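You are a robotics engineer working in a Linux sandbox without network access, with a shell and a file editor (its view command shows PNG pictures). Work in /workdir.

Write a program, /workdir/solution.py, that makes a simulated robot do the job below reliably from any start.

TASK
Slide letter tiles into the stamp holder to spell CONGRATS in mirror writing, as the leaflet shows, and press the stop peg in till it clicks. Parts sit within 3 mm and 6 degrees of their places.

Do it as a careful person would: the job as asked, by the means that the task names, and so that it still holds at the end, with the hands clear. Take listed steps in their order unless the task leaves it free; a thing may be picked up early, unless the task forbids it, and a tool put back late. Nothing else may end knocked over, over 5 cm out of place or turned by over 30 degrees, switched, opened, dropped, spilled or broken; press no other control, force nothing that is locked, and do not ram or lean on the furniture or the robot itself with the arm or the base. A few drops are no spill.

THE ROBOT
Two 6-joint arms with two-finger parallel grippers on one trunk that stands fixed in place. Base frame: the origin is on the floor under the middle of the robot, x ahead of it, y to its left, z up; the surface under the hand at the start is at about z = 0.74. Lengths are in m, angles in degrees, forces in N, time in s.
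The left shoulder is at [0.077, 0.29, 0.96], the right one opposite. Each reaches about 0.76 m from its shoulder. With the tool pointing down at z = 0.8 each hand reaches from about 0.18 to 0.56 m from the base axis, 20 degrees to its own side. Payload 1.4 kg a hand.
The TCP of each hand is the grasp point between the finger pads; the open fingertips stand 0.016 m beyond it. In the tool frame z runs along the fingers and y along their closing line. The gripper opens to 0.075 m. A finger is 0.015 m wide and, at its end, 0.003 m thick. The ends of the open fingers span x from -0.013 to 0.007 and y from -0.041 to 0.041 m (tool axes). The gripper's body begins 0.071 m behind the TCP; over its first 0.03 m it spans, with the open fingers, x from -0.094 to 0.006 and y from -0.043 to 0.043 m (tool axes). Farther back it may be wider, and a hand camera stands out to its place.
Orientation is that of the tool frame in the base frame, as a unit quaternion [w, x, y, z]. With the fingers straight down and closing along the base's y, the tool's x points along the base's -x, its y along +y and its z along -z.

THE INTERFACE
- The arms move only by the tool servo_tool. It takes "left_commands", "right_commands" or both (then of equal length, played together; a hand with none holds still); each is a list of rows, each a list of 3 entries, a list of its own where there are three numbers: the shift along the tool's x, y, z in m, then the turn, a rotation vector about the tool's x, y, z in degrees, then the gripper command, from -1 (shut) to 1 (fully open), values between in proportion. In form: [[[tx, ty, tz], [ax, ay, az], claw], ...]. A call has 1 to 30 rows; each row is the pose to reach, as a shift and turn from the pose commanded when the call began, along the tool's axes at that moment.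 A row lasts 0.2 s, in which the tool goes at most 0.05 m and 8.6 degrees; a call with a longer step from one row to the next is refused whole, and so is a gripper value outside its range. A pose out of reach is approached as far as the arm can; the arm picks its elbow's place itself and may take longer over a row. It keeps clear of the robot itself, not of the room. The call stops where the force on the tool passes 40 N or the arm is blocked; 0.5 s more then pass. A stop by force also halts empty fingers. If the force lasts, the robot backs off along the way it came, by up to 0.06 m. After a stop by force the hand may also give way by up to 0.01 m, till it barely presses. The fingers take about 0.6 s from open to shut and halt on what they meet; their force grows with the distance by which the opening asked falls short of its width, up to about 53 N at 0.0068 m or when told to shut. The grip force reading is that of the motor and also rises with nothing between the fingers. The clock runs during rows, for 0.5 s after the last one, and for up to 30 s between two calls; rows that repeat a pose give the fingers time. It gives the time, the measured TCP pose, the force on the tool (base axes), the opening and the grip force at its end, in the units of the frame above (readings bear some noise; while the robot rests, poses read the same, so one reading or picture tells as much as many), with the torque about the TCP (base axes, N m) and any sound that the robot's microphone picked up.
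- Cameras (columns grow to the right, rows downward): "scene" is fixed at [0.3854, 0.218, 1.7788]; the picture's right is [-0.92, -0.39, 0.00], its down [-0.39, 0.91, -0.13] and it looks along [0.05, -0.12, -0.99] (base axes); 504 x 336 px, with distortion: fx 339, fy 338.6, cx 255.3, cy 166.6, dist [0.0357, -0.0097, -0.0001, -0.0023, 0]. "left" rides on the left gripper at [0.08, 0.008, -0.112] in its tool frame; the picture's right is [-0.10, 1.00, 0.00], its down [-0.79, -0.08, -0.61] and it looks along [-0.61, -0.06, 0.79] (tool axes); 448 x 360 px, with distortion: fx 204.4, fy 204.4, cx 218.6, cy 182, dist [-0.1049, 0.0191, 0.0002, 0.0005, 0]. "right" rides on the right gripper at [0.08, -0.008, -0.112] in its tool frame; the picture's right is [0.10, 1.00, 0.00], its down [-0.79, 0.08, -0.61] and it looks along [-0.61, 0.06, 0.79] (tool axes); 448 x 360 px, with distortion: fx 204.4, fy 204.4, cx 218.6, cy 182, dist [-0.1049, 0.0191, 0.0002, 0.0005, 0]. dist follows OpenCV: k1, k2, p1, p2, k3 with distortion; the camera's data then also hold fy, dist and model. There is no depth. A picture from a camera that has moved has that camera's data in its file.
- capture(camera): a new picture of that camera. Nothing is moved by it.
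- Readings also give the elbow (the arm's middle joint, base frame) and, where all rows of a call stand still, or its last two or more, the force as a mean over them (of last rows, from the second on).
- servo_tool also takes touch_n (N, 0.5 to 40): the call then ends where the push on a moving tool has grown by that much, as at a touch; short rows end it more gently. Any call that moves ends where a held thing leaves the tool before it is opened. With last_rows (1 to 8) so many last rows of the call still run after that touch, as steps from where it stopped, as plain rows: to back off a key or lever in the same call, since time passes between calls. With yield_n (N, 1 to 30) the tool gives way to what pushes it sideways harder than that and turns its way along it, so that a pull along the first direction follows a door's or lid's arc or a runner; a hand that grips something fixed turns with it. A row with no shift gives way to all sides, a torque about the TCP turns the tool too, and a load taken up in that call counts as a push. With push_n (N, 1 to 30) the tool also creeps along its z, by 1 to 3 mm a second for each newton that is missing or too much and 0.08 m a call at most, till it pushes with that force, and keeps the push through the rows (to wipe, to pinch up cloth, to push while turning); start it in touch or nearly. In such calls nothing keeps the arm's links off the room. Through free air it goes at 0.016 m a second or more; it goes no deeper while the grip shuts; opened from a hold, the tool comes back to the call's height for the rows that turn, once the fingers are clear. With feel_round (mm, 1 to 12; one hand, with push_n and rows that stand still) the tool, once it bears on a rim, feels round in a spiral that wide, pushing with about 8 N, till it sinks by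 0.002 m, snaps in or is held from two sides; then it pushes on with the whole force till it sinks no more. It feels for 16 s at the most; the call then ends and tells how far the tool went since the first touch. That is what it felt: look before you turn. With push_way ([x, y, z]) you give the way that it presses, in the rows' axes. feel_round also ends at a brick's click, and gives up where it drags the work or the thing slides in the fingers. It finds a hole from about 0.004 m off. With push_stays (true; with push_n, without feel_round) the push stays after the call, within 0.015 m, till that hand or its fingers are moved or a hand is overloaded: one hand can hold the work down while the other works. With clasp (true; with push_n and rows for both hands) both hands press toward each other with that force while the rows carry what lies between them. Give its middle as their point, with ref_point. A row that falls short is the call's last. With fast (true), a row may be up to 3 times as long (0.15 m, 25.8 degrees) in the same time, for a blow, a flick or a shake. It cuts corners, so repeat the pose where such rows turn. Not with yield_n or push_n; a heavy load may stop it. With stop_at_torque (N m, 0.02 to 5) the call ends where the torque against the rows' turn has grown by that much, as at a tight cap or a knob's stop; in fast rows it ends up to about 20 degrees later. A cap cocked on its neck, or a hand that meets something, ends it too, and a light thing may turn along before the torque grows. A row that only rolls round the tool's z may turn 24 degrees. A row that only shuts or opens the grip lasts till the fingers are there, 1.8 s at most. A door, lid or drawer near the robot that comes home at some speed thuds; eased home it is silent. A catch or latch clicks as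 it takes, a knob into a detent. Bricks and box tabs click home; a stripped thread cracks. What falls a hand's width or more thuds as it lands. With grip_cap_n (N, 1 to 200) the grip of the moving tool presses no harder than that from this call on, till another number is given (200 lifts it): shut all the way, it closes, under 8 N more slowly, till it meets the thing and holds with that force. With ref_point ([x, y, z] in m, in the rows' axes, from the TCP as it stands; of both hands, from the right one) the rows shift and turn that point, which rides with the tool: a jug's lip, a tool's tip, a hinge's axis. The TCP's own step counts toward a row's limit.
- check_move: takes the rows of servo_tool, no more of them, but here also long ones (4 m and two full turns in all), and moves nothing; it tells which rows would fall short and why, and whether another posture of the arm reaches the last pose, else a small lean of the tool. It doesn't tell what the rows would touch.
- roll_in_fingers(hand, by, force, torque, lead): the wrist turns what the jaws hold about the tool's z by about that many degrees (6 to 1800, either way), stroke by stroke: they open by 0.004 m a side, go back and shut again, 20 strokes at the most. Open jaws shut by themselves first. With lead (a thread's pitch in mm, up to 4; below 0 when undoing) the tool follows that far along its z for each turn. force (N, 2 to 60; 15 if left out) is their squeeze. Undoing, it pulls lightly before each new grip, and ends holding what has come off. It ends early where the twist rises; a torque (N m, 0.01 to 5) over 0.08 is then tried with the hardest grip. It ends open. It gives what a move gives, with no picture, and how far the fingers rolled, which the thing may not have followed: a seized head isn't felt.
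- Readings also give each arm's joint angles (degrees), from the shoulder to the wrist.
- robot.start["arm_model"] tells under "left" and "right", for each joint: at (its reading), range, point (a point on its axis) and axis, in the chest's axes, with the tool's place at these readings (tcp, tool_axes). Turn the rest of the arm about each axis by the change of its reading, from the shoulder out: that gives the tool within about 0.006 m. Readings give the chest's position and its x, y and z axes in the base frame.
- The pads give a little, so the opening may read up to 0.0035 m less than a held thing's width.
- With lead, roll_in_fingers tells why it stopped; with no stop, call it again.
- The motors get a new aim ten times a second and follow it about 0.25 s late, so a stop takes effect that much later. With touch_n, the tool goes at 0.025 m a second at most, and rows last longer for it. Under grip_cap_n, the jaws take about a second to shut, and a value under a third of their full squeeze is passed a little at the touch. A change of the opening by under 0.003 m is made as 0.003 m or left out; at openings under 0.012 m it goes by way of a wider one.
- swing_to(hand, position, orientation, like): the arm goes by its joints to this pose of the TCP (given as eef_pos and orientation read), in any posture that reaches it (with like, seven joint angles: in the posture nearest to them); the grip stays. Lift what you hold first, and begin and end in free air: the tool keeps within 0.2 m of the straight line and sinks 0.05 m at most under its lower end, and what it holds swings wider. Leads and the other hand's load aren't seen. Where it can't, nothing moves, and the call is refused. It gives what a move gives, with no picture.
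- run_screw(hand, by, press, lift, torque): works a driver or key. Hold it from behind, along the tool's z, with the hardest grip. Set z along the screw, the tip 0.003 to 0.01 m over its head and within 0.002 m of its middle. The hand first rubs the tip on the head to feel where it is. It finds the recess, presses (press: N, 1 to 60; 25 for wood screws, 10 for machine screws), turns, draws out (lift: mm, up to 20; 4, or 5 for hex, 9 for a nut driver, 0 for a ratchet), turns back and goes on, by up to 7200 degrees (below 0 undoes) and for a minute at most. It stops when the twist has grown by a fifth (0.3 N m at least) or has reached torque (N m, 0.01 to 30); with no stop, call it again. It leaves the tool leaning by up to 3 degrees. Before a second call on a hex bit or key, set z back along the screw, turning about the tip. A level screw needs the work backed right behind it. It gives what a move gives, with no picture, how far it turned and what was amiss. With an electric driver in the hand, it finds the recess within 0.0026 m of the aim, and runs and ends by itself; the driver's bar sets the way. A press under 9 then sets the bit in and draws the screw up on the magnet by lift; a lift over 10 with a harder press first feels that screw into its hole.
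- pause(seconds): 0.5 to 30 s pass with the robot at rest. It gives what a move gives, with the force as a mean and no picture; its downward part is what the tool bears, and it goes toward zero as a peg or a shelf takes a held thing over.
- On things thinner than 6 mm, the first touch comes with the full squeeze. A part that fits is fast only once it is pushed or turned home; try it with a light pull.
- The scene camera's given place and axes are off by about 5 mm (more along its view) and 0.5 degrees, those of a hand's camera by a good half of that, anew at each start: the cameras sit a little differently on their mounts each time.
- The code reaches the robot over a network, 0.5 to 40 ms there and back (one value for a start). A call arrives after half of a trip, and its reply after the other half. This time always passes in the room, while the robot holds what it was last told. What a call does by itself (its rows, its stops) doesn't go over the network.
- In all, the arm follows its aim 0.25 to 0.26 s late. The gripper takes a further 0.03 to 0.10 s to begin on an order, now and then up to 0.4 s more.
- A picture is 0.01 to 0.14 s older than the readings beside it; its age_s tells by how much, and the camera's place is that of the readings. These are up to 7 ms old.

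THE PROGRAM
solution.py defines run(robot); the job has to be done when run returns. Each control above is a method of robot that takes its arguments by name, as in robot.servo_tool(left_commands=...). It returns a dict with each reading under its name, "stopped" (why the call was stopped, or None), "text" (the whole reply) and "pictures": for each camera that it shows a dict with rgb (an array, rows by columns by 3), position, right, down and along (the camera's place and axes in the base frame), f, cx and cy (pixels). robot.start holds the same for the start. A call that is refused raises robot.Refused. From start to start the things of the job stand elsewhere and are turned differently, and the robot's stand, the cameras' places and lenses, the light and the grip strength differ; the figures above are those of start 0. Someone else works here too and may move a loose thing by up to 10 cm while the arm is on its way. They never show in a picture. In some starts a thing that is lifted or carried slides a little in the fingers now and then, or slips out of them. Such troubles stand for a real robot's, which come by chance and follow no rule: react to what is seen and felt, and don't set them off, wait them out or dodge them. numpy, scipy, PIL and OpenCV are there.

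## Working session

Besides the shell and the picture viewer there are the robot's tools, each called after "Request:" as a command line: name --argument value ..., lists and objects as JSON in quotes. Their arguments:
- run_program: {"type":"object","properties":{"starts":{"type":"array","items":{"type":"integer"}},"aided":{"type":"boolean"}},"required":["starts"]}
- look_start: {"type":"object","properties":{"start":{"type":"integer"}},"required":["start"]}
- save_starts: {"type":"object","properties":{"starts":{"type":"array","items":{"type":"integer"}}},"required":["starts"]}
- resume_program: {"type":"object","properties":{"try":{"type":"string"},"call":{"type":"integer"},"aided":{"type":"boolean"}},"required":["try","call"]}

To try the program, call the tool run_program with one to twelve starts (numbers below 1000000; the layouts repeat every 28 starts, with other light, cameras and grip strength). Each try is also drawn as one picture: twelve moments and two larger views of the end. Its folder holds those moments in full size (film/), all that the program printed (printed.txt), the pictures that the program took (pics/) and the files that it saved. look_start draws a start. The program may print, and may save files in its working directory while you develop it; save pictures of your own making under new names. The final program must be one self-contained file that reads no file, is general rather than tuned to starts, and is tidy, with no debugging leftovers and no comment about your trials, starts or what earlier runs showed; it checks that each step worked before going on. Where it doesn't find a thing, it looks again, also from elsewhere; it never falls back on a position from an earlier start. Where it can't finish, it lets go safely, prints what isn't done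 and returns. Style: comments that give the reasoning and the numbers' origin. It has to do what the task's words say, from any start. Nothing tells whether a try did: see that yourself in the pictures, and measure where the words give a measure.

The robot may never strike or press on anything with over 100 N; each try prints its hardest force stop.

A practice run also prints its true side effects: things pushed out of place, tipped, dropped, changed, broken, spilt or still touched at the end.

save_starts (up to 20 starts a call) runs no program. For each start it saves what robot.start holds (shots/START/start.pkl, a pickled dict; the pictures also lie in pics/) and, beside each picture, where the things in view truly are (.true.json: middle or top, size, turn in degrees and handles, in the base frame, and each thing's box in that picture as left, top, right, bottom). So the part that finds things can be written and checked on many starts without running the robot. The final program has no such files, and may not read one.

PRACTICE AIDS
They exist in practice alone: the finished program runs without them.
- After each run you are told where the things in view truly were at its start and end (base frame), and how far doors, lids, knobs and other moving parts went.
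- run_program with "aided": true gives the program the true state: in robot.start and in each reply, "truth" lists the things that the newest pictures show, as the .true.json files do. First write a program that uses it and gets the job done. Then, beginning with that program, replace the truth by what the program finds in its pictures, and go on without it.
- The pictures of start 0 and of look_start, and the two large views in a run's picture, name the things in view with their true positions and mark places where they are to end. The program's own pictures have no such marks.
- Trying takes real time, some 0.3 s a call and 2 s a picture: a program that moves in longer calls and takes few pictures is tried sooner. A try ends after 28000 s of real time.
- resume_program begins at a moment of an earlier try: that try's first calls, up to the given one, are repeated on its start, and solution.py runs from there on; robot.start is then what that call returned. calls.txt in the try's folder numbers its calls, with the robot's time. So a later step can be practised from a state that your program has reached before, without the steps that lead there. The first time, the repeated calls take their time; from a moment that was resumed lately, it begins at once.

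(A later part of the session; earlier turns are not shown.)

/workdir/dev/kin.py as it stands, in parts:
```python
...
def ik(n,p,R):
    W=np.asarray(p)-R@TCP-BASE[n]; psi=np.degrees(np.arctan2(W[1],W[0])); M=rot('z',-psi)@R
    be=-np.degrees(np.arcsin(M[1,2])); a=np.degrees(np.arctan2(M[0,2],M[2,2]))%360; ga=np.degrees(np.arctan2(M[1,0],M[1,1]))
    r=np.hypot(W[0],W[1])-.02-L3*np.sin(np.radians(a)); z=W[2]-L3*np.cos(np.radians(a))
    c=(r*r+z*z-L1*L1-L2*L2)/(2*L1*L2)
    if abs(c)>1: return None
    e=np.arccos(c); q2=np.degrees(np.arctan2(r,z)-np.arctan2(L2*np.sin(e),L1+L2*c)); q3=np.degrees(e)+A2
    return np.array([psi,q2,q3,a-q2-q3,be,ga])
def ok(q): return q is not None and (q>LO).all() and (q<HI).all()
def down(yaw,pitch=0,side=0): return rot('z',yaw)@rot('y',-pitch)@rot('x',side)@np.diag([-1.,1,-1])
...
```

View /workdir/dev/m.png

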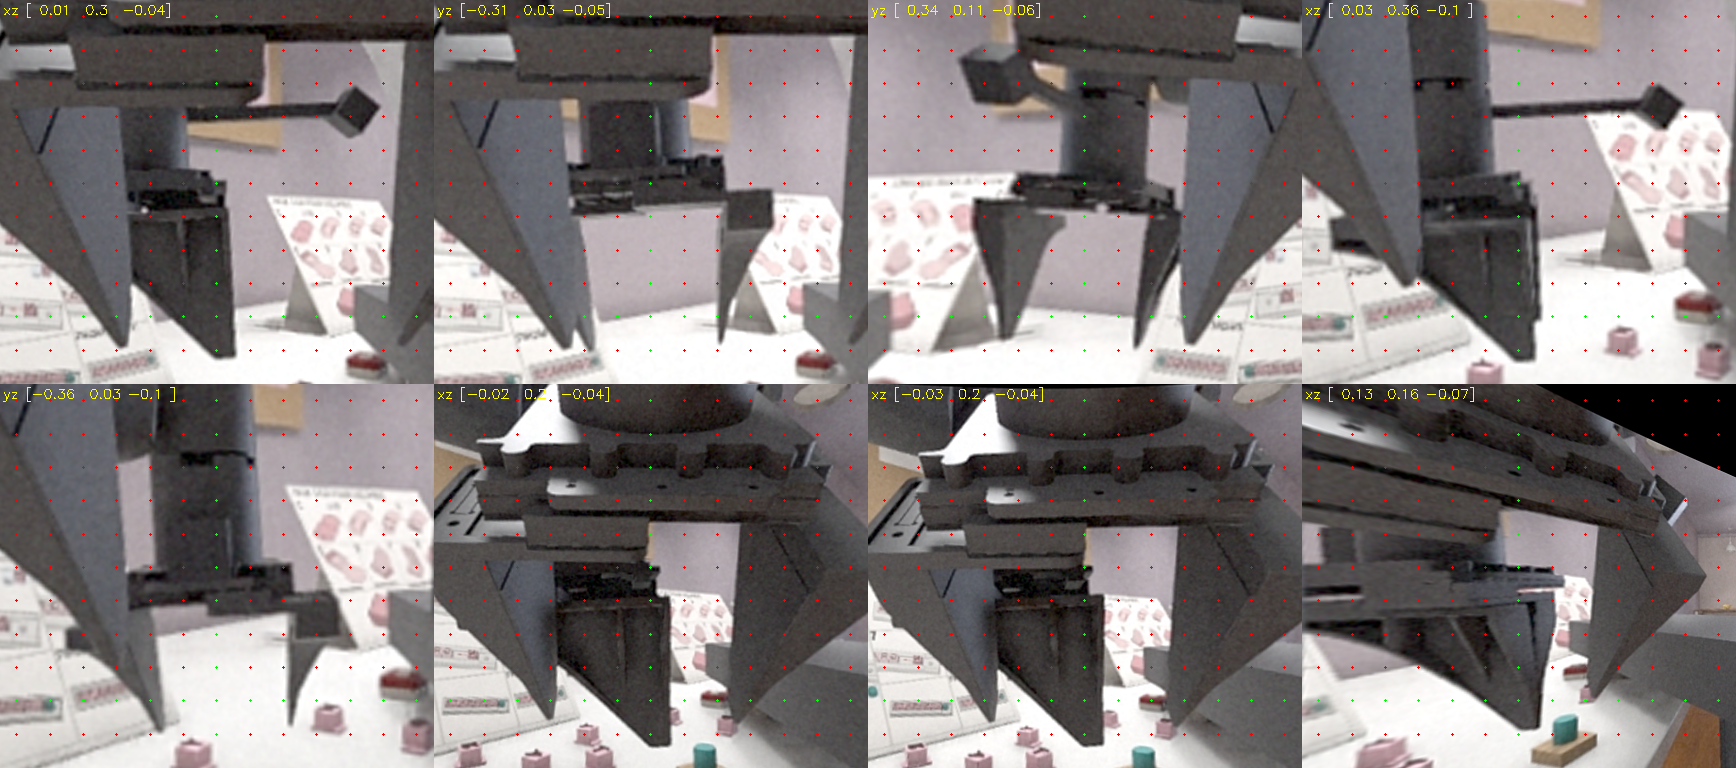

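```bash
cd /workdir; cat > dev/sv.py <<'E'
import sys; sys.path.insert(0,'/workdir/dev')
from kin import *
np.set_printoptions(suppress=True,precision=2,linewidth=200)
# candidate survey poses for the left arm (mirrored for the right): x, y, z, yaw, pitch, side
S=[(.30,.16,.97,5,0,0),(.33,.0,.96,-35,-10,0),(.40,.10,.98,-10,18,0),(.34,.05,.95,-105,0,10),(.36,.12,.95,60,0,-12),(.40,-.05,.97,-20,10,-8)]
if __name__=='__main__':
  for x,y,z,a,b,c in S:
    R=down(a,b,c); q=ik('left',np.array([x,y,z]),R); print(q,ok(q),np.array([x,y,z])+R@[.08,.008,-.112])
E
python3 dev/sv.py
```

```text
[-25.63   9.32  96.76  73.92  -0.   -30.63] True [0.22 0.16 1.08]
None False [0.29 0.04 1.08]
[-30.96  20.46  79.84  62.82  -6.35 -20.02] True [0.29 0.13 1.06]
[-49.82  20.18  88.3   63.28  -5.69  55.59] True [0.35 0.13 1.06]
[-23.11   7.12 105.05  55.91   1.43 -83.25] True [0.29 0.07 1.06]
None False [0.32 0.01 1.06]
```

```bash
cd /workdir; ls; ls dev runs; cat dev/kin.py; cat dev/vis.py; cat solution.py
```

```text
dev
pics
runs
shots
solution.py
start0
dev:
__pycache__
cal1.py
cal2.py
cal3.py
cal4.py
crop.py
fit_006_start8.pkl
fit_007_start0.pkl
fit_007_start24.pkl
fit_007_start27.pkl
fit_007_start5.pkl
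glyph.pkl
glyph.py
grip.py
hold1.py
kdata.pkl
kin.py
lay.py
m.png
mont.py
ov.py
ov0.png
ov16.png
sv.py
vis.py

runs:
002_start1
004_start8
005_start8
006_start8
007_start0
007_start24
007_start27
007_start5
008_start8
import numpy as np
from scipy.spatial.transform import Rotation as Ro
def qR(q): return Ro.from_quat([q[1],q[2],q[3],q[0]]).as_matrix()
def Rq(R):
    q=Ro.from_matrix(R).as_quat(); return [float(q[3]),float(q[0]),float(q[1]),float(q[2])]
def rot(ax,a): return Ro.from_euler(ax,a,degrees=True).as_matrix()
SG={'left':-1,'right':1}
BASE={'left':np.array([.06,.3,.96]),'right':np.array([.06,-.3,.96])}
TCP=np.array([.044,0,.1663]); L1=.264; L2=np.hypot(.245,.06); A2=np.degrees(np.arctan2(.06,.245)); L3=.074
LO=np.array([-148,-88,2,-88,-88,-118.]); HI=np.array([148,118,175,88,88,118.])
def toq(n,j): s=SG[n]; return np.array([s*j[0],j[1],j[3],j[4],s*(j[5]-90),s*j[6]])
def fromq(n,q): s=SG[n]; return [float(v) for v in (s*q[0],q[1],0,q[2],q[3],s*q[4]+90,s*q[5])]
def fk(n,q):
    a=np.radians([q[1],q[1]+q[2]-A2,q[1]+q[2]+q[3]]); L=np.array([L1,L2,L3])
    Z=rot('z',q[0]); W=BASE[n]+Z@np.array([.02+L@np.sin(a),0,L@np.cos(a)])
    R=Z@rot('y',np.degrees(a[2]))@rot('x',q[4])@rot('z',q[5])
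    return W+R@TCP,R
def ik(n,p,R):
    W=np.asarray(p)-R@TCP-BASE[n]; psi=np.degrees(np.arctan2(W[1],W[0])); M=rot('z',-psi)@R
    be=-np.degrees(np.arcsin(M[1,2])); a=np.degrees(np.arctan2(M[0,2],M[2,2]))%360; ga=np.degrees(np.arctan2(M[1,0],M[1,1]))
    r=np.hypot(W[0],W[1])-.02-L3*np.sin(np.radians(a)); z=W[2]-L3*np.cos(np.radians(a))
    c=(r*r+z*z-L1*L1-L2*L2)/(2*L1*L2)
    if abs(c)>1: return None
    e=np.arccos(c); q2=np.degrees(np.arctan2(r,z)-np.arctan2(L2*np.sin(e),L1+L2*c)); q3=np.degrees(e)+A2
    return np.array([psi,q2,q3,a-q2-q3,be,ga])
def ok(q): return q is not None and (q>LO).all() and (q<HI).all()
def down(yaw,pitch=0,side=0): return rot('z',yaw)@rot('y',-pitch)@rot('x',side)@np.diag([-1.,1,-1])
class Arm:
    def __init__(s,robot,name,log):
        s.r=robot; s.n=name; s.last=robot.start; s.log=log
        s.p=np.array(robot.start[name+'_eef_pos']); s.R=qR(robot.start[name+'_orientation']); s.g=1
    @property
    def q(s): return ik(s.n,s.p,s.R)
    def meas(s): return np.array(s.last[s.n+'_eef_pos']),qR(s.last[s.n+'_orientation'])
    def qm(s): return ik(s.n,*s.meas())
    def play(s,poses,g=None,**kw):
        g=s.g if g is None else g
        for k in range(0,len(poses),30):
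            ch=poses[k:k+30]
            rows=[[(s.R.T@(p-s.p)).tolist(),Ro.from_matrix(s.R.T@R).as_rotvec(degrees=True).tolist(),g] for p,R in ch]
            r=s.r.servo_tool(**{s.n+'_commands':rows},**kw)
            s.p,s.R=ch[-1]; s.g=g; s.last=r
            s.log.append(dict(arm=s.n,kind='move',cmd=(s.p,s.R),qc=s.q,qm=s.qm(),r=r,g=g))
            if r['stopped']: print('STOP',r['stopped']); break
        return r
    def goq(s,q,g=None,hold=0,**kw):
        q0=s.q; q=np.array(q,float); assert ok(q),q; n=1
        while True:
            P=[fk(s.n,q0+(q-q0)*i/n) for i in range(n+1)]
            if all(np.linalg.norm(a[0]-b[0])<.04 and Ro.from_matrix(a[1].T@b[1]).magnitude()<np.radians(8) for a,b in zip(P,P[1:])): break
            n+=1
        return s.play(P[1:]+[P[-1]]*hold,g,**kw)
    def go(s,p,R,**kw): return s.goq(ik(s.n,np.array(p,float),R),**kw)
    def line(s,p,R=None,g=None,hold=0,step=.04,**kw):
        R=s.R if R is None else R; p=np.array(p,float); assert ok(ik(s.n,p,R)),ik(s.n,p,R)
        rv=Ro.from_matrix(s.R.T@R).as_rotvec(); n=int(max(np.linalg.norm(p-s.p)/step,np.linalg.norm(rv)/np.radians(8),1)+.999)
        P=[(s.p+(p-s.p)*i/n,s.R@Ro.from_rotvec(rv*i/n).as_matrix()) for i in range(1,n+1)]
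        return s.play(P+[P[-1]]*hold,g,**kw)
    def swing(s,p,R):
        r=s.r.swing_to(hand=s.n,position=[float(v) for v in p],orientation=Rq(R),like=fromq(s.n,ik(s.n,np.array(p),R)))
        s.p=np.array(p,float); s.R=R; s.last=r
        s.log.append(dict(arm=s.n,kind='swing',cmd=(s.p,s.R),qc=s.q,qm=s.qm(),r=r,g=s.g)); return r
    def cap(s,c=None):
        r=s.r.capture(camera=c or s.n); s.log.append(dict(arm=s.n,kind='cap',cam=c or s.n,cmd=(s.p,s.R),qc=s.q,qm=s.qm(),r=r,last=s.last,g=s.g)); return r
if __name__=='__main__':
    import pickle
    for s in (0,1,2,8):
        d=pickle.load(open(f'/workdir/shots/{s}/start.pkl','rb'))
        for n in SG:
            m=d['arm_model'][n]; q=toq(n,m['at']); p,R=fk(n,q)
            print((p-m['tcp']-[0,0,.96]).round(5),np.abs(R.T-m['tool_axes']).max().round(4),(ik(n,p,R)-q).round(4),(ik(n,np.array(d[n+'_eef_pos']),qR(d[n+'_orientation']))-q).round(2))
import numpy as np, cv2
from scipy.spatial.transform import Rotation as Ro
from scipy import ndimage
from kin import *
def pose(p=(0,0,0),R=None):
    T=np.eye(4); T[:3,3]=p
    if R is not None: T[:3,:3]=R
    return T
def inv(T): return pose(-T[:3,:3].T@T[:3,3],T[:3,:3].T)
def app(T,P): return np.asarray(P)@T[:3,:3].T+T[:3,3]
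def small(x): return pose(x[:3],Ro.from_rotvec(x[3:6]).as_matrix())
def logp(T): return np.r_[T[:3,3],Ro.from_matrix(T[:3,:3]).as_rotvec()]
class View:
    def __init__(s,pic):
        s.rgb=pic['rgb']; R=np.array([pic['right'],pic['down'],pic['along']]).T; U,_,V=np.linalg.svd(R)
        s.T=pose(pic['position'],U@V); s.f=np.array([pic['f'],pic['fy']]); s.c=np.array([pic['cx'],pic['cy']]); s.d=np.array(pic['dist'],float)
        im=s.rgb.astype(np.float32); s.h,s.w=im.shape[:2]
        L=im.mean(2); m=(L>np.percentile(L,50))&(L<240)&(im.max(2)-im.min(2)<.25*L)
        g=np.median(im[m]/L[m][:,None],axis=0); s.im=im=im/g.astype(np.float32)
        s.lum=im.mean(2); s.red=im[...,0]-im[...,1]
    def px(s,P):
        z=np.maximum(P[...,2:],1e-3); x=P[...,:2]/z; r=np.minimum((x*x).sum(-1,keepdims=True),3.5); k1,k2,p1,p2,k3=s.d
        xy=x[...,:1]*x[...,1:]
        return (x*(1+r*(k1+r*(k2+r*k3)))+2*xy*[p1,p2]+(r+2*x*x)*[p2,p1])*s.f+s.c
    def ray(s,uv):
        uv=np.asarray(uv,float); K=np.array([[s.f[0],0,s.c[0]],[0,s.f[1],s.c[1]],[0,0,1]])
        x=cv2.undistortPointsIter(uv.reshape(-1,1,2),K,s.d,None,None,(3,20,1e-7)).reshape(uv.shape)
        return np.concatenate([x,np.ones_like(x[...,:1])],-1)
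def samp(im,uv): 
    return ndimage.map_coordinates(im,[uv[...,1],uv[...,0]],order=1,mode='nearest')
def hit(o,D,boxes):
    "distance along each ray to the first box (inf if none)"
    B=np.asarray(boxes); t=(B[None]-o)/(D[:,None,None,:]+1e-12)
    a=t.min(2).max(2); b=t.max(2).min(2)
    return np.where((a<b)&(a>0),a,np.inf).min(1)
def segs(lines,step):
    P=[];T=[]
    for a,b in lines:
        a=np.array(a,float);b=np.array(b,float); n=max(1,int(round(np.linalg.norm(b-a)/step)))
        for i in range(n): P.append(a+(b-a)*(i+.5)/n); T.append((b-a)/n)
    return np.array(P),np.array(T)
def box_lines(B):
    out=[]
    for ax in range(3):
        u,v=[k for k in range(3) if k!=ax]
        for i in (0,1):
            for j in (0,1):
                a=np.zeros(3); a[u]=B[i][u]; a[v]=B[j][v]; b=a.copy(); a[ax]=B[0][ax]; b[ax]=B[1][ax]; out.append((a,b))
    return out
def blobs(v,thr=.2):
    ratio=cv2.GaussianBlur(v.red,(0,0),.8)/(cv2.GaussianBlur(v.lum,(0,0),.8)+8)
    bl=cv2.GaussianBlur(v.im[...,2]-v.im[...,1],(0,0),.8)
    m=((ratio>thr)&(bl>0)).astype(np.uint8); m=cv2.morphologyEx(m,cv2.MORPH_CLOSE,np.ones((3,3)))
    m=ndimage.binary_fill_holes(m).astype(np.uint8)
    n,lab,st,c=cv2.connectedComponentsWithStats(m)
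    k=[i for i in range(1,n) if 30<st[i,4]<8000]
    return c[k],st[k,4],m
import sys,pickle,json; sys.path.insert(0,'/workdir/dev')
from kin import *
np.set_printoptions(suppress=True,precision=2,linewidth=200)
def run(robot):
    log=[]; A=Arm(robot,'right',log); B=Arm(robot,'left',log)
    B.go([0.30,0.14,0.92],down(-90,50),g=1,hold=3); B.cap()
    for p,yaw in (([.33,-.02,.88],0),([.33,-.03,.88],90),([.33,-.08,.88],-70),([.33,-.08,.83],0),([.33,-.08,.83],90)):
        q=ik('right',np.array(p),down(yaw)); print(q)
        A.goq(q,g=1,hold=3); B.cap(); log[-1]['other']=A.meas()
    A.go([.33,-.12,.9],down(0))
    B.go([0.30,0.10,0.86],down(-90,45),g=1,hold=3)
    for p,yaw,g in (([.30,.04,.84],0,.2),([.30,.04,.84],60,.2),([.3,.04,.84],0,-1)):
        A.go(p,down(yaw),g=g,hold=3); B.cap(); log[-1]['other']=A.meas(); A.cap()
    pickle.dump(log,open('log.pkl','wb'))
```

```bash
cd /workdir; cat dev/cal1.py; cat dev/cal3.py; cat dev/cal4.py; cat dev/hold1.py; cat dev/lay.py
```

```text
import sys,pickle; sys.path.insert(0,'/workdir/dev')
from vis import *
np.set_printoptions(suppress=True,precision=2,linewidth=200)
def tile_boxes(a=.01075,b=.0109,h=.0206,f=.0033,w=.0158): return np.array([[[-a,-b,0],[a,b,h]],[[-a,-w,0],[a,w,f]]])
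def gmask(v):
    return None
def sil(v,Tco,boxes,rng_px,step=.005):
    "silhouette points: model point, image normal (outward), measured image position"
    P,Tn=segs(sum([box_lines(b) for b in boxes],[]),step)
    Pc=app(Tco,P); uv=v.px(Pc); t=v.px(app(Tco,P+Tn*.5))-v.px(app(Tco,P-Tn*.5)); L=np.linalg.norm(t,axis=1); t/=L[:,None]+1e-9; n=t[:,::-1]*[1,-1]
    I=inv(Tco); o=I[:3,3]
    h=[np.isfinite(hit(o,v.ray(uv+s*n*.3)@I[:3,:3].T,boxes)) for s in (1,-1)]
    k=(h[0]!=h[1])&(L>1.2)&(uv>4).all(1)&(uv<[v.w-5,v.h-5]).all(1)
    n=n*np.where(h[0],-1,1)[:,None]; P,uv,t,n,L=P[k],uv[k],t[k],n[k],L[k]
    d=np.arange(-rng_px-2,rng_px+2.01,.25); a=np.array([-.3,0,.3])
    g=uv[:,None,None]+n[:,None,None]*d[None,:,None,None]+(t*L[:,None])[:,None,None]*a[None,None,:,None]
    pr=samp(v.red,g).mean(2); lu=samp(v.lum,g).mean(2)
    de=-ndimage.gaussian_filter1d(pr,2.5,axis=1,order=1)*4; de[:,:8]=0; de[:,-8:]=0
    j=np.clip(de.argmax(1),9,len(d)-10); i=np.arange(len(j)); y0,y1,y2=de[i,j-1],de[i,j],de[i,j+1]
    off=d[j]+.25*np.clip((y0-y2)/(2*(y0-2*y1+y2)-1e-9),-1,1)
    good=(y1>4)&(pr[i,j+8]<.45*pr[i,j-8])&(lu[i,j+8]>.6*lu[i,j-8])
    return P[good],n[good],(uv+n*off[:,None])[good]
def tiles_of(e): return {t['name'][7]:pose([*t['centre'][:2],.74],rot('z',t['yaw'])) for t in e if 'tile' in t['name']}
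def fitview(v,TT,boxes):
    c,ar,m=blobs(v); C=np.array([app(T,[0,0,.012]) for T in TT.values()])
    if len(c)<3: return None
    B=v.ray(c); B/=np.linalg.norm(B,axis=1)[:,None]; Cc=app(inv(v.T),C); Cn=Cc/np.linalg.norm(Cc,axis=1)[:,None]
    best=None
    for i in range(len(B)):
        for j in range(len(Cn)):
            if B[i]@Cn[j]<np.cos(.17): continue
            R=Ro.from_rotvec(np.cross(Cn[j],B[i])).as_matrix(); D=np.linalg.norm((Cn@R.T)[:,None]-B[None],axis=2)
            sc=np.maximum(0,1-D.min(1)/.08).sum()
            if best is None or sc>best[0]: best=(sc,D)
    if best is None: return None
    D=best[1]; k=D.min(1)<.08
    if k.sum()<4: return None
    from scipy.optimize import least_squares
    r=least_squares(lambda x:np.r_[(v.px(app(small(x),Cc[k]))-c[D.argmin(1)[k]]).ravel(),x[:3]/.01,x[3:]/.06],np.zeros(6),loss='soft_l1')
    Tcw=small(r.x)@inv(v.T)
    for rp in (4,3,2,1.5,1.5):
        obs=[(l,*sil(v,Tcw@T,boxes,rp)) for l,T in TT.items() if app(Tcw@T,[0,0,0])[2]>.05]; obs=[o for o in obs if len(o[1])>=8]
        if len(obs)<4: return None
        P=np.vstack([app(Tcw@TT[o[0]],o[1]) for o in obs]); n=np.vstack([o[2] for o in obs]); u=np.vstack([o[3] for o in obs])
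        r=least_squares(lambda x:((v.px(app(small(x),P))-u)*n).sum(1),np.zeros(6),loss='cauchy',f_scale=rp/3); Tcw=small(r.x)@Tcw
    return Tcw,obs,np.median(np.abs(r.fun))
if __name__=='__main__':
    out={}
    for run in sys.argv[1:]:
        log=pickle.load(open(f'/workdir/runs/{run}/log.pkl','rb')); res=[]; TT={}
        for i,e in enumerate(log):
            if e['kind']!='cap': continue
            TT={**TT,**tiles_of(e['r']['truth'])}
            if e['cam']=='scene': continue
            v=View(e['r']['pictures'][e['cam']]); f=fitview(v,TT,tile_boxes())
            if f is None: continue
            Tt=pose(e['last'][e['arm']+'_eef_pos'],qR(e['last'][e['arm']+'_orientation'])); M=inv(Tt)@v.T
            E=logp(inv(Tt)@inv(f[0])@inv(M))
            if 0: print(i,e['arm'],len(f[1]),round(f[2],2),E[:3]*1000,np.degrees(E[3:]),e['qm'].round(0))
            res.append(dict(i=i,arm=e['arm'],Tcw=f[0],obs=f[1],err=f[2],TT=TT,Tt=Tt,M=M,qm=e['qm'],qc=e['qc'],pic=e['r']['pictures'][e['cam']],j=e['last'][e['arm']+'_joint angles']))
        pickle.dump(res,open(f'/workdir/dev/fit_{run}.pkl','wb')); print(run,len(res))
import sys,pickle; sys.path.insert(0,'/workdir/dev')
from vis import *
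np.set_printoptions(suppress=True,precision=2,linewidth=220)
def jac(f,n,e=1e-6):
    r0=f(np.zeros(n)); return r0,np.array([(f(np.eye(n)[i]*e)-r0)/e for i in range(n)]).T
def axes(n,q):
    Z=rot('z',q[0]); a=np.radians([q[1],q[1]+q[2]-A2,q[1]+q[2]+q[3]]); P=[BASE[n],BASE[n]+Z@[.02,0,0]]
    for L,b in zip((L1,L2,L3),a): P.append(P[-1]+Z@[L*np.sin(b),0,L*np.cos(b)])
    P.append(P[-1]); R1=Z@rot('y',np.degrees(a[2])); R=fk(n,q)[1]
    return np.array(P),np.array([[0,0,1],Z[:,1],Z[:,1],Z[:,1],R1[:,0],R[:,2]])
def torque(n,q):
    P,A=axes(n,q); p,R=fk(n,q)
    ms=[(1.5,(P[1]+P[2])/2,1),(1.0,(P[2]+P[3])/2,2),(.45,P[3]*.3+P[4]*.7,3),(.4,P[4],4),(.7,P[4]+R@[0.005,0,.06],5)]
    return np.array([sum(m*np.cross(c-P[j],[0,0,-9.81])@A[j] for m,c,k in ms if k>=j) for j in range(6)])
data={}
for run in ('007_start24','007_start0','007_start5','007_start27'):
  for e in pickle.load(open(f'dev/fit_{run}.pkl','rb')):
    v=View(e['pic']); P=np.vstack([app(e['TT'][o[0]],o[1]) for o in e['obs']]); n=np.vstack([o[2] for o in e['obs']]); u=np.vstack([o[3] for o in e['obs']])
    Tt=inv(e['Tcw'])@inv(e['M'])   # true tool pose if the mount were as told
    r,J=jac(lambda x:((v.px(app(inv(Tt@small(x)@e['M']),P))-u)*n).sum(1),6)
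    w=1/(1+(r/.6)**2)/.6**2; C=np.linalg.inv(J.T@(J*w[:,None]))
    data.setdefault((run,e['arm']),[]).append(dict(q=e['qm'],qc=e['qc'],Tt=e['Tt'],true=Tt,C=C,i=e['i'],tq=torque(e['arm'],e['qm'])))
pickle.dump(data,open('dev/kdata.pkl','wb'))
print(np.median([np.sqrt(np.diag(d['C'])) for D in data.values() for d in D],axis=0)*[1e3,1e3,1e3,57,57,57])
import sys,pickle; sys.path.insert(0,'/workdir/dev')
from vis import *
from scipy.optimize import least_squares
np.set_printoptions(suppress=True,precision=2,linewidth=220)
data=pickle.load(open('dev/kdata.pkl','rb'))
def model(n,d,x,terms):
    dq=np.zeros(6); k=6; B=np.eye(4); q=d['q']
    for t in terms:
        y=x[k:k+6]; k+=6
        if t=='off': dq+=y
        if t=='sag': dq+=y*d['tq']/np.array([1,5,3,.7,.3,.05])
        if t=='gsign': dq+=y*np.tanh(d['tq']/np.array([1,.3,.2,.05,.03,.005]))
        if t=='dir': dq+=y*np.clip((q-d['qc'])/np.array([.3,1.3,1.1,.8,.8,.8]),-1,1)
        if t=='lin': dq+=y*(q-[0,40,70,50,0,0])/40
        if t=='base': B=pose(BASE[n])@small(np.r_[y[:3]*.003,np.radians(y[3:])])@pose(-BASE[n])
    return B@pose(*fk(n,q+dq))@small(np.r_[x[:3]*.003,np.radians(x[3:6])*.3])
for terms in (['off'],['off','sag'],['off','sag','dir'],['off','sag','dir','gsign'],['off','sag','dir','lin'],['off','sag','dir','base']):
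  print(terms); E=[]
  for (run,n),D in data.items():
    W=[np.linalg.cholesky(np.linalg.inv(d['C']+np.diag(np.r_[[.0004]*3,[.002]*3]**2))).T for d in D]
    er=lambda x:np.array([logp(inv(d['true'])@model(n,d,x,terms)) for d in D])
    r=least_squares(lambda x:np.r_[np.concatenate([w@e for w,e in zip(W,er(x))]),x[:6],x[6:]/2],np.zeros(6+6*len(terms)),loss='soft_l1',max_nfev=15)
    e=er(r.x)*[1e3,1e3,1e3,57,57,57]; E.append(e)
    print('  ',run[4:],n,round(r.cost/len(D),2),*(r.x.reshape(-1,6) if len(terms) in(1,3) else r.x.reshape(-1,6)[-1:]))
  print('  rms',np.vstack(E).std(0))
import sys,pickle; sys.path.insert(0,'/workdir/dev')
from vis import *
np.set_printoptions(suppress=True,precision=2,linewidth=220)
names='L W zb zw zl wb ws xl xc wc xe xh rh wo'.split()
D0=np.array([111,29,14,18.2,21,16.7,11.7,73,67,14.7,-101.3,87,5.7,18.5])/1000
def model(D):
    L,W,zb,zw,zl,wb,ws,xl,xc,wc,xe,xh,rh,wo=D; ln=[]
    for s in (1,-1):
        ln+=[([-L,s*W,zl],[xl,s*W,zl],18),([xl,s*W,zw],[L,s*W,zw],5),([-L,s*W,0],[L,s*W,0],20),([xe,s*ws,zl],[xc,s*ws,zl],18),([xe,s*ws,zw],[xc,s*ws,zw],18),
             ([xl,s*wb,zw],[L,s*wo,zw],5),([xl,s*wb,zb],[L,s*wo,zb],5),([xl,s*wc,zl],[xl,s*W,zl],2),([xl,s*wb,zw],[xl,s*W,zw],2),([xc,s*ws,zl],[xl,s*wc,zl],2),
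             ([L,s*wo,zw],[L,s*W,zw],2),([L,s*W,0],[L,s*W,zw],2),([-L,s*W,0],[-L,s*W,zl],2),([L,s*wo,zb],[L,s*wo,zw],1)]
    ln+=[([L,-wo,zb],[L,wo,zb],4),([L,-W,0],[L,W,0],6),([-L,-W,0],[-L,W,0],6),([-L,-W,zl],[-L,W,zl],6),([xe,-ws,zl],[xe,ws,zl],3),([xe,-ws,zb],[xe,ws,zb],3)]
    a=np.radians(np.arange(13)*30); c=np.c_[xh+rh*np.cos(a),rh*np.sin(a),0*a+zb]; ln+=[(p,q,1) for p,q in zip(c,c[1:])]
    P=[];T=[]
    for a,b,n in ln:
        a=np.array(a);b=np.array(b)
        for i in range(n): P.append(a+(b-a)*(i+.5)/n); T.append((b-a)/n)
    B=[[[-L,-W,0],[L,W,zb]],[[-L,-W,0],[xe,W,zl]],[[-L,wo,0],[L,W,zw]],[[-L,-W,0],[L,-wo,zw]],[[-L,ws,zw],[xc,W,zl]],[[-L,-W,zw],[xc,-ws,zl]],[[-L,wc,zw],[xl,W,zl]],[[-L,-W,zw],[xl,-wc,zl]]]
    return np.array(P),np.array(T),np.array(B)+np.array([[1,1,1],[-1,-1,-1]])*1e-4
def visible(v,T,P,B):
    o=inv(T)[:3,3]; Pc=app(T,P); uv=v.px(Pc)
    return (hit(o,P-o,B)>.999)&(Pc[:,2]>.03)&(uv>3).all(1)&(uv<[v.w-4,v.h-4]).all(1)&(np.hypot(Pc[:,0],Pc[:,1])<1.7*Pc[:,2])
def meas(v,T,P,Tn,rp):
    uv=v.px(app(T,P)); t=v.px(app(T,P+Tn*.5))-v.px(app(T,P-Tn*.5)); Ln=np.linalg.norm(t,axis=1); n=(t/Ln[:,None])[:,::-1]*[1,-1]
    d=np.arange(-rp-3,rp+3.01,.25); a=np.linspace(-.4,.4,7)
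    pr=samp(v.lum,uv[:,None,None]+n[:,None,None]*d[None,:,None,None]+t[:,None,None]*a[None,None,:,None]).mean(2)
    g1=ndimage.gaussian_filter1d(pr,2.5,axis=1,order=1)*4; g2=ndimage.gaussian_filter1d(pr,3,axis=1,order=2)*16
    E=np.hypot(g1,1.3*g2)[:,12:-12]; d=d[12:-12]; j=E.argmax(1)
    return uv+n*d[j][:,None],n,(E.max(1)>2.5)&(j>0)&(j<len(d)-1)&(pr.min(1)>35)&(Ln>1.5)
def draw(v,T,P,Tn,k,sc=3):
    im=cv2.resize(v.rgb[...,::-1],None,fx=sc,fy=sc,interpolation=cv2.INTER_CUBIC)
    for p,t in zip(P[k],Tn[k]):
        a,b=((v.px(app(T,np.array([p-t*.3,p+t*.3])))+.5)*sc-.5)*16; cv2.line(im,tuple(a.astype(int)),tuple(b.astype(int)),(0,255,0),1,cv2.LINE_AA,4)
    return im
def jac(f,n,e=1e-6):
    r0=f(np.zeros(n)); return r0,np.array([(f(np.eye(n)[i]*e)-r0)/e for i in range(n)]).T
if __name__=='__main__':
    res=pickle.load(open('dev/fit_006_start8.pkl','rb')); TH=pose([.431,.024,.74],rot('z',159)); D=D0.copy()
    V=[View(e['pic']) for e in res]; Ts=[e['Tcw']@TH for e in res]
    for rp in (3,2,2,1.5,1.5,1.5):
        H=np.zeros((14,14)); g=np.zeros(14); P,Tn,B=model(D); keep=[]
        dP=np.array([(model(D+np.eye(14)[i]*1e-5)[0]-P)/1e-5 for i in range(14)])
        for i,(v,T,e) in enumerate(zip(V,Ts,res)):
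            k=np.flatnonzero(visible(v,T,P,B))
            if len(k)<20: keep.append(None); continue
            u,n,good=meas(v,T,P[k],Tn[k],rp); k,u,n=k[good],u[good],n[good]
            Pt=np.vstack([app(inv(TH)@e['TT'][o[0]],o[1]) for o in e['obs']]); nt=np.vstack([o[2] for o in e['obs']]); ut=np.vstack([o[3] for o in e['obs']])
            r,J=jac(lambda x:np.r_[((v.px(app(T@small(x[:6]),P[k]+np.tensordot(x[6:],dP[:,k],1)))-u)*n).sum(1),((v.px(app(T@small(x[:6]),Pt))-ut)*nt).sum(1)*.6],20)
            w=1/(1+(r/(rp/3))**2); A=J.T@(J*w[:,None]); b=J.T@(w*r); K=np.linalg.solve(A[:6,:6],np.c_[A[:6,6:],b[:6]]); keep.append(K)
            H+=A[6:,6:]-A[6:,:6]@K[:,:14]; g+=b[6:]-A[6:,:6]@K[:,14]
        x=-np.linalg.solve(H+np.eye(14)*1e5,g); D+=x
        Ts=[T if K is None else T@small(-K[:,14]-K[:,:14]@x) for T,K in zip(Ts,keep)]
        print(dict(zip(names,(D*1000).round(1).tolist())))
    P,Tn,B=model(D); ims=[]
    for v,T,e in zip(V,Ts,res):
        im=draw(v,T,P,Tn,visible(v,T,P,B),4); c=np.clip(v.px(app(T,[.08,0,.015])),[75,60],[448-75,300]).astype(int)*4
        if visible(v,T,np.array([[.088,0,.03]]),B)[0] and inv(T)[:3,3][0]>-.0 and np.linalg.norm(inv(T)[:3,3]-[.09,0,0])<.17: ims.append(im[c[1]-240:c[1]+240,c[0]-300:c[0]+300][::-1,::-1])
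    ims=(ims+[ims[0]*0]*9)[:9]; cv2.imwrite('dev/m.png',np.vstack([np.hstack(ims[i:i+3]) for i in (0,3,6)]))
import pickle,json,numpy as np
def truth(s):
    T={}
    for ss in (s,s+28):
      for c in ('scene','left','right'):
        try:
            for t in json.load(open(f'/workdir/shots/{ss}/pics/000_{c}.true.json'))['things']: T.setdefault(t['name'],t)
        except FileNotFoundError: pass
    return T
if __name__=='__main__':
  B={'L':np.array([.06,.3]),'R':np.array([.06,-.3])}
  for s in range(28):
    T=truth(s); h=T['stamp holder']; c=np.array(h['centre'][:2]); a=np.radians(h['yaw']); u=np.array([np.cos(a),np.sin(a)])
    def rr(p): return '/'.join('%.0f'%(100*np.linalg.norm(p-B[k])) for k in 'LR')
    def ang(p): return '/'.join('%.0f'%((np.degrees(a-np.arctan2(*(p-B[k])[::-1]))+180)%360-180) for k in 'LR')
    bay=c+u*.09
    print(s,'bay',rr(bay),'ang',ang(bay),'end',rr(c-u*.09),'|',' '.join(l+' '+rr(np.array(T[f'letter {l} tile']['centre'][:2])) for l in 'stargnoc' if f'letter {l} tile' in T),'peg',rr(np.array(T['teal stop peg']['centre'][:2])))
  d=pickle.load(open('shots/0/start.pkl','rb'))
  for s in (0,1,2,8):
    d=pickle.load(open(f'shots/{s}/start.pkl','rb'))
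    for k in ('left','right'):
        m=d['arm_model'][k]; P=np.array(m['point']); A=np.array(m['axis']); X=np.array(m['tool_axes']); t=np.array(m['tcp'])
        print(k,m['at'],np.linalg.norm(np.diff(P,axis=0),axis=1).round(4),(X@(P[6]-t)).round(4),(X@(P[5]-t)).round(4),(X@(P[4]-t)).round(4), (np.array(d[k+'_eef_pos'])-t-d['chest position']).round(4))
  T=truth(8); print(T['stamp leaflet'])
  # nearest neighbours
  for s in range(28):
    T=truth(s); h=T['stamp holder']; c=np.array(h['centre'][:2]); a=np.radians(h['yaw']); R=np.array([[np.cos(a),np.sin(a)],[-np.sin(a),np.cos(a)]])
    P={n:np.array(t['centre'][:2]) for n,t in T.items() if 'tile' in n or 'block' in n}
    dd=sorted((round(np.linalg.norm(P[a]-P[b]),3),a[7],b[7]) for a in P for b in P if a<b)[:2]
    dh=sorted((round(float(np.linalg.norm(np.maximum(np.abs(R@(P[n]-c))-[.111,.029],0))),3),n[7]) for n in P)[:2]
    print(s,[(float(a),b,c) for a,b,c in dd],dh)
```

View /workdir/start0/pics/000_scene.png

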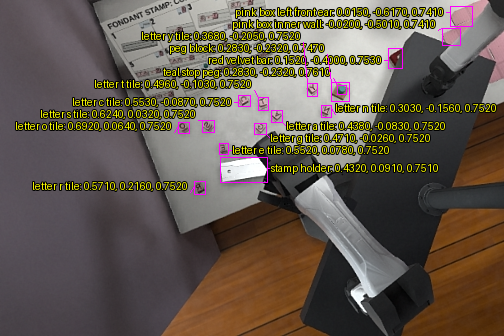

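```bash
cd /workdir; cat dev/mont.py dev/crop.py; ls runs/006_start8 runs/006_start8/pics | head -60; cat shots/0/pics/000_scene.true.json | head -c 3000
```

```text
import sys,cv2,numpy as np,glob,os
# usage: mont.py out cols scale rot files...
out,cols,sc,rot=sys.argv[1],int(sys.argv[2]),float(sys.argv[3]),int(sys.argv[4])
ims=[]
for f in sys.argv[5:]:
    im=cv2.imread(f)
    if rot and 'scene' not in f: im=im[::-1,::-1].copy()
    im=cv2.resize(im,(int(448*sc),int(360*sc)),interpolation=cv2.INTER_CUBIC)
    cv2.putText(im,os.path.basename(f)[:-4],(4,16),0,0.5,(0,255,255),1); ims.append(im)
while len(ims)%cols: ims.append(ims[0]*0)
cv2.imwrite(out,np.vstack([np.hstack(ims[i:i+cols]) for i in range(0,len(ims),cols)]))
import sys,cv2,numpy as np
# crop.py out scale cols file:x0,y0,x1,y1 ... (coordinates in the 180-turned picture)
out,sc,cols=sys.argv[1],float(sys.argv[2]),int(sys.argv[3]); ims=[]
for a in sys.argv[4:]:
    f,b=a.split(':'); x0,y0,x1,y1=map(int,b.split(','))
    im=cv2.imread(f)
    if 'scene' not in f and 'film' not in f: im=im[::-1,::-1]
    ims.append(cv2.resize(im[y0:y1,x0:x1],None,fx=sc,fy=sc,interpolation=cv2.INTER_LANCZOS4))
H=max(i.shape[0] for i in ims);W=max(i.shape[1] for i in ims)
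ims=[cv2.copyMakeBorder(i,0,H-i.shape[0]+2,0,W-i.shape[1]+2,0) for i in ims]
while len(ims)%cols: ims.append(ims[0]*0)
cv2.imwrite(out,np.vstack([np.hstack(ims[i:i+cols]) for i in range(0,len(ims),cols)]))
runs/006_start8:
calls.txt
film
film.png
log.pkl
pics
printed.txt
solution.py

runs/006_start8/pics:
000_left.json
000_left.png
000_right.json
000_right.png
000_scene.json
000_scene.png
003_right.json
003_right.png
007_right.json
007_right.png
009_right.json
009_right.png
012_right.json
012_right.png
014_right.json
014_right.png
016_right.json
016_right.png
018_right.json
018_right.png
021_right.json
021_right.png
023_right.json
023_right.png
025_right.json
025_right.png
027_right.json
027_right.png
030_right.json
030_right.png
032_right.json
032_right.png
034_right.json
034_right.png
036_right.json
036_right.png
039_right.json
039_right.png
041_right.json
041_right.png
043_right.json
043_right.png
045_right.json
045_right.png
052_left.json
052_left.png
054_left.json
054_left.png
057_left.json
057_left.png
{"time_s": 0.0, "things": [{"name": "stamp holder", "centre": [0.432, 0.091, 0.751], "size": [0.222, 0.058, 0.022], "yaw": 32.0, "tilt": 0, "foot_top_z": [0.74, 0.762], "box": [220, 157, 267, 182]}, {"name": "letter s tile", "centre": [0.624, 0.032, 0.752], "size": [0.022, 0.032, 0.024], "yaw": -102.0, "tilt": 0, "foot_top_z": [0.74, 0.763], "box": [202, 120, 214, 132]}, {"name": "letter t tile", "centre": [0.496, -0.103, 0.752], "size": [0.022, 0.032, 0.024], "yaw": -137.0, "tilt": 0, "foot_top_z": [0.74, 0.763], "box": [258, 97, 268, 110]}, {"name": "letter a tile", "centre": [0.438, -0.083, 0.752], "size": [0.022, 0.032, 0.024], "yaw": -20.0, "tilt": 0, "foot_top_z": [0.74, 0.763], "box": [271, 110, 282, 122]}, {"name": "letter r tile", "centre": [0.571, 0.216, 0.752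], "size": [0.022, 0.032, 0.024], "yaw": -128.0, "tilt": 0, "foot_top_z": [0.74, 0.763], "box": [194, 181, 205, 194]}, {"name": "letter g tile", "centre": [0.471, -0.026, 0.752], "size": [0.022, 0.032, 0.024], "yaw": 163.0, "tilt": 0, "foot_top_z": [0.74, 0.763], "box": [254, 123, 266, 134]}, {"name": "letter n tile", "centre": [0.303, -0.156, 0.752], "size": [0.022, 0.032, 0.024], "yaw": 180.0, "tilt": 0, "foot_top_z": [0.74, 0.763], "box": [321, 105, 331, 117]}, {"name": "letter o tile", "centre": [0.692, 0.064, 0.752], "size": [0.022, 0.032, 0.024], "yaw": 55.0, "tilt": 0, "foot_top_z": [0.74, 0.763], "box": [178, 122, 189, 133]}, {"name": "letter c tile", "centre": [0.553, -0.087, 0.752], "size": [0.022, 0.032, 0.024], "yaw": -36.0, "tilt": 0, "foot_top_z": [0.74, 0.763], "box": [238, 95, 250, 106]}, {"name": "teal stop peg", "centre": [0.283, -0.232, 0.761], "size": [0.022, 0.022, 0.03], "yaw": 175.0, "tilt": 0, "foot_top_z": [0.746, 0.776], "box": [337, 85, 346, 94]}, {"name": "red velvet bar", "centre": [0.152, -0.4, 0.753], "size": [0.046, 0.046, 0.026], "yaw": -126.0, "tilt": 0, "foot_top_z": [0.74, 0.765], "box": [388, 48, 402, 68]}, {"name": "letter e tile", "centre": [0.552, 0.078, 0.752], "size": [0.022, 0.032, 0.024], "yaw": -144.0, "tilt": 0, "foot_top_z": [0.74, 0.763], "box": [219, 143, 228, 154]}, {"name": "peg block", "centre": [0.283, -0.232, 0.747], "size": [0.04, 0.04, 0.014], "yaw": -95.0, "tilt": 0, "foot_top_z": [0.74, 0.754], "box": [331, 82, 349, 101]}, {"name": "letter y tile", "centre": [0.368, -0.205, 0.752], "size": [0.022, 0.032, 0.024], "yaw": -119.0, "tilt": 0, "foot_top_z": [0.74, 0.763], "box": [307, 83, 317, 96]}, {"name": "pink box inner wall", "centre": [-0.02, -0.501, 0.741], "handles": [[-0.008, -0.489, 0.741]], "moves": "turns",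 "axis": [0.71, -0.71, 0.0], "pivot": [-0.038, -0.519, 0.741], "now": -0.0, "shut_open": [90.0, 0.0], "box": [442, 28, 460, 45]}, {"name": "pink box left front ear", "centre": [0.015, -0.617, 0.741], "handles": [[0.024, -0.594, 0.741]], "moves": "turns", "axis": [0.71, -0.71, 0.0], "pivot": [-0.005, -0.638, 0.741], "now": -0.0, "shut_open": [90.0, 0.0], "box": [450, 6, 472, 26]}]}
```

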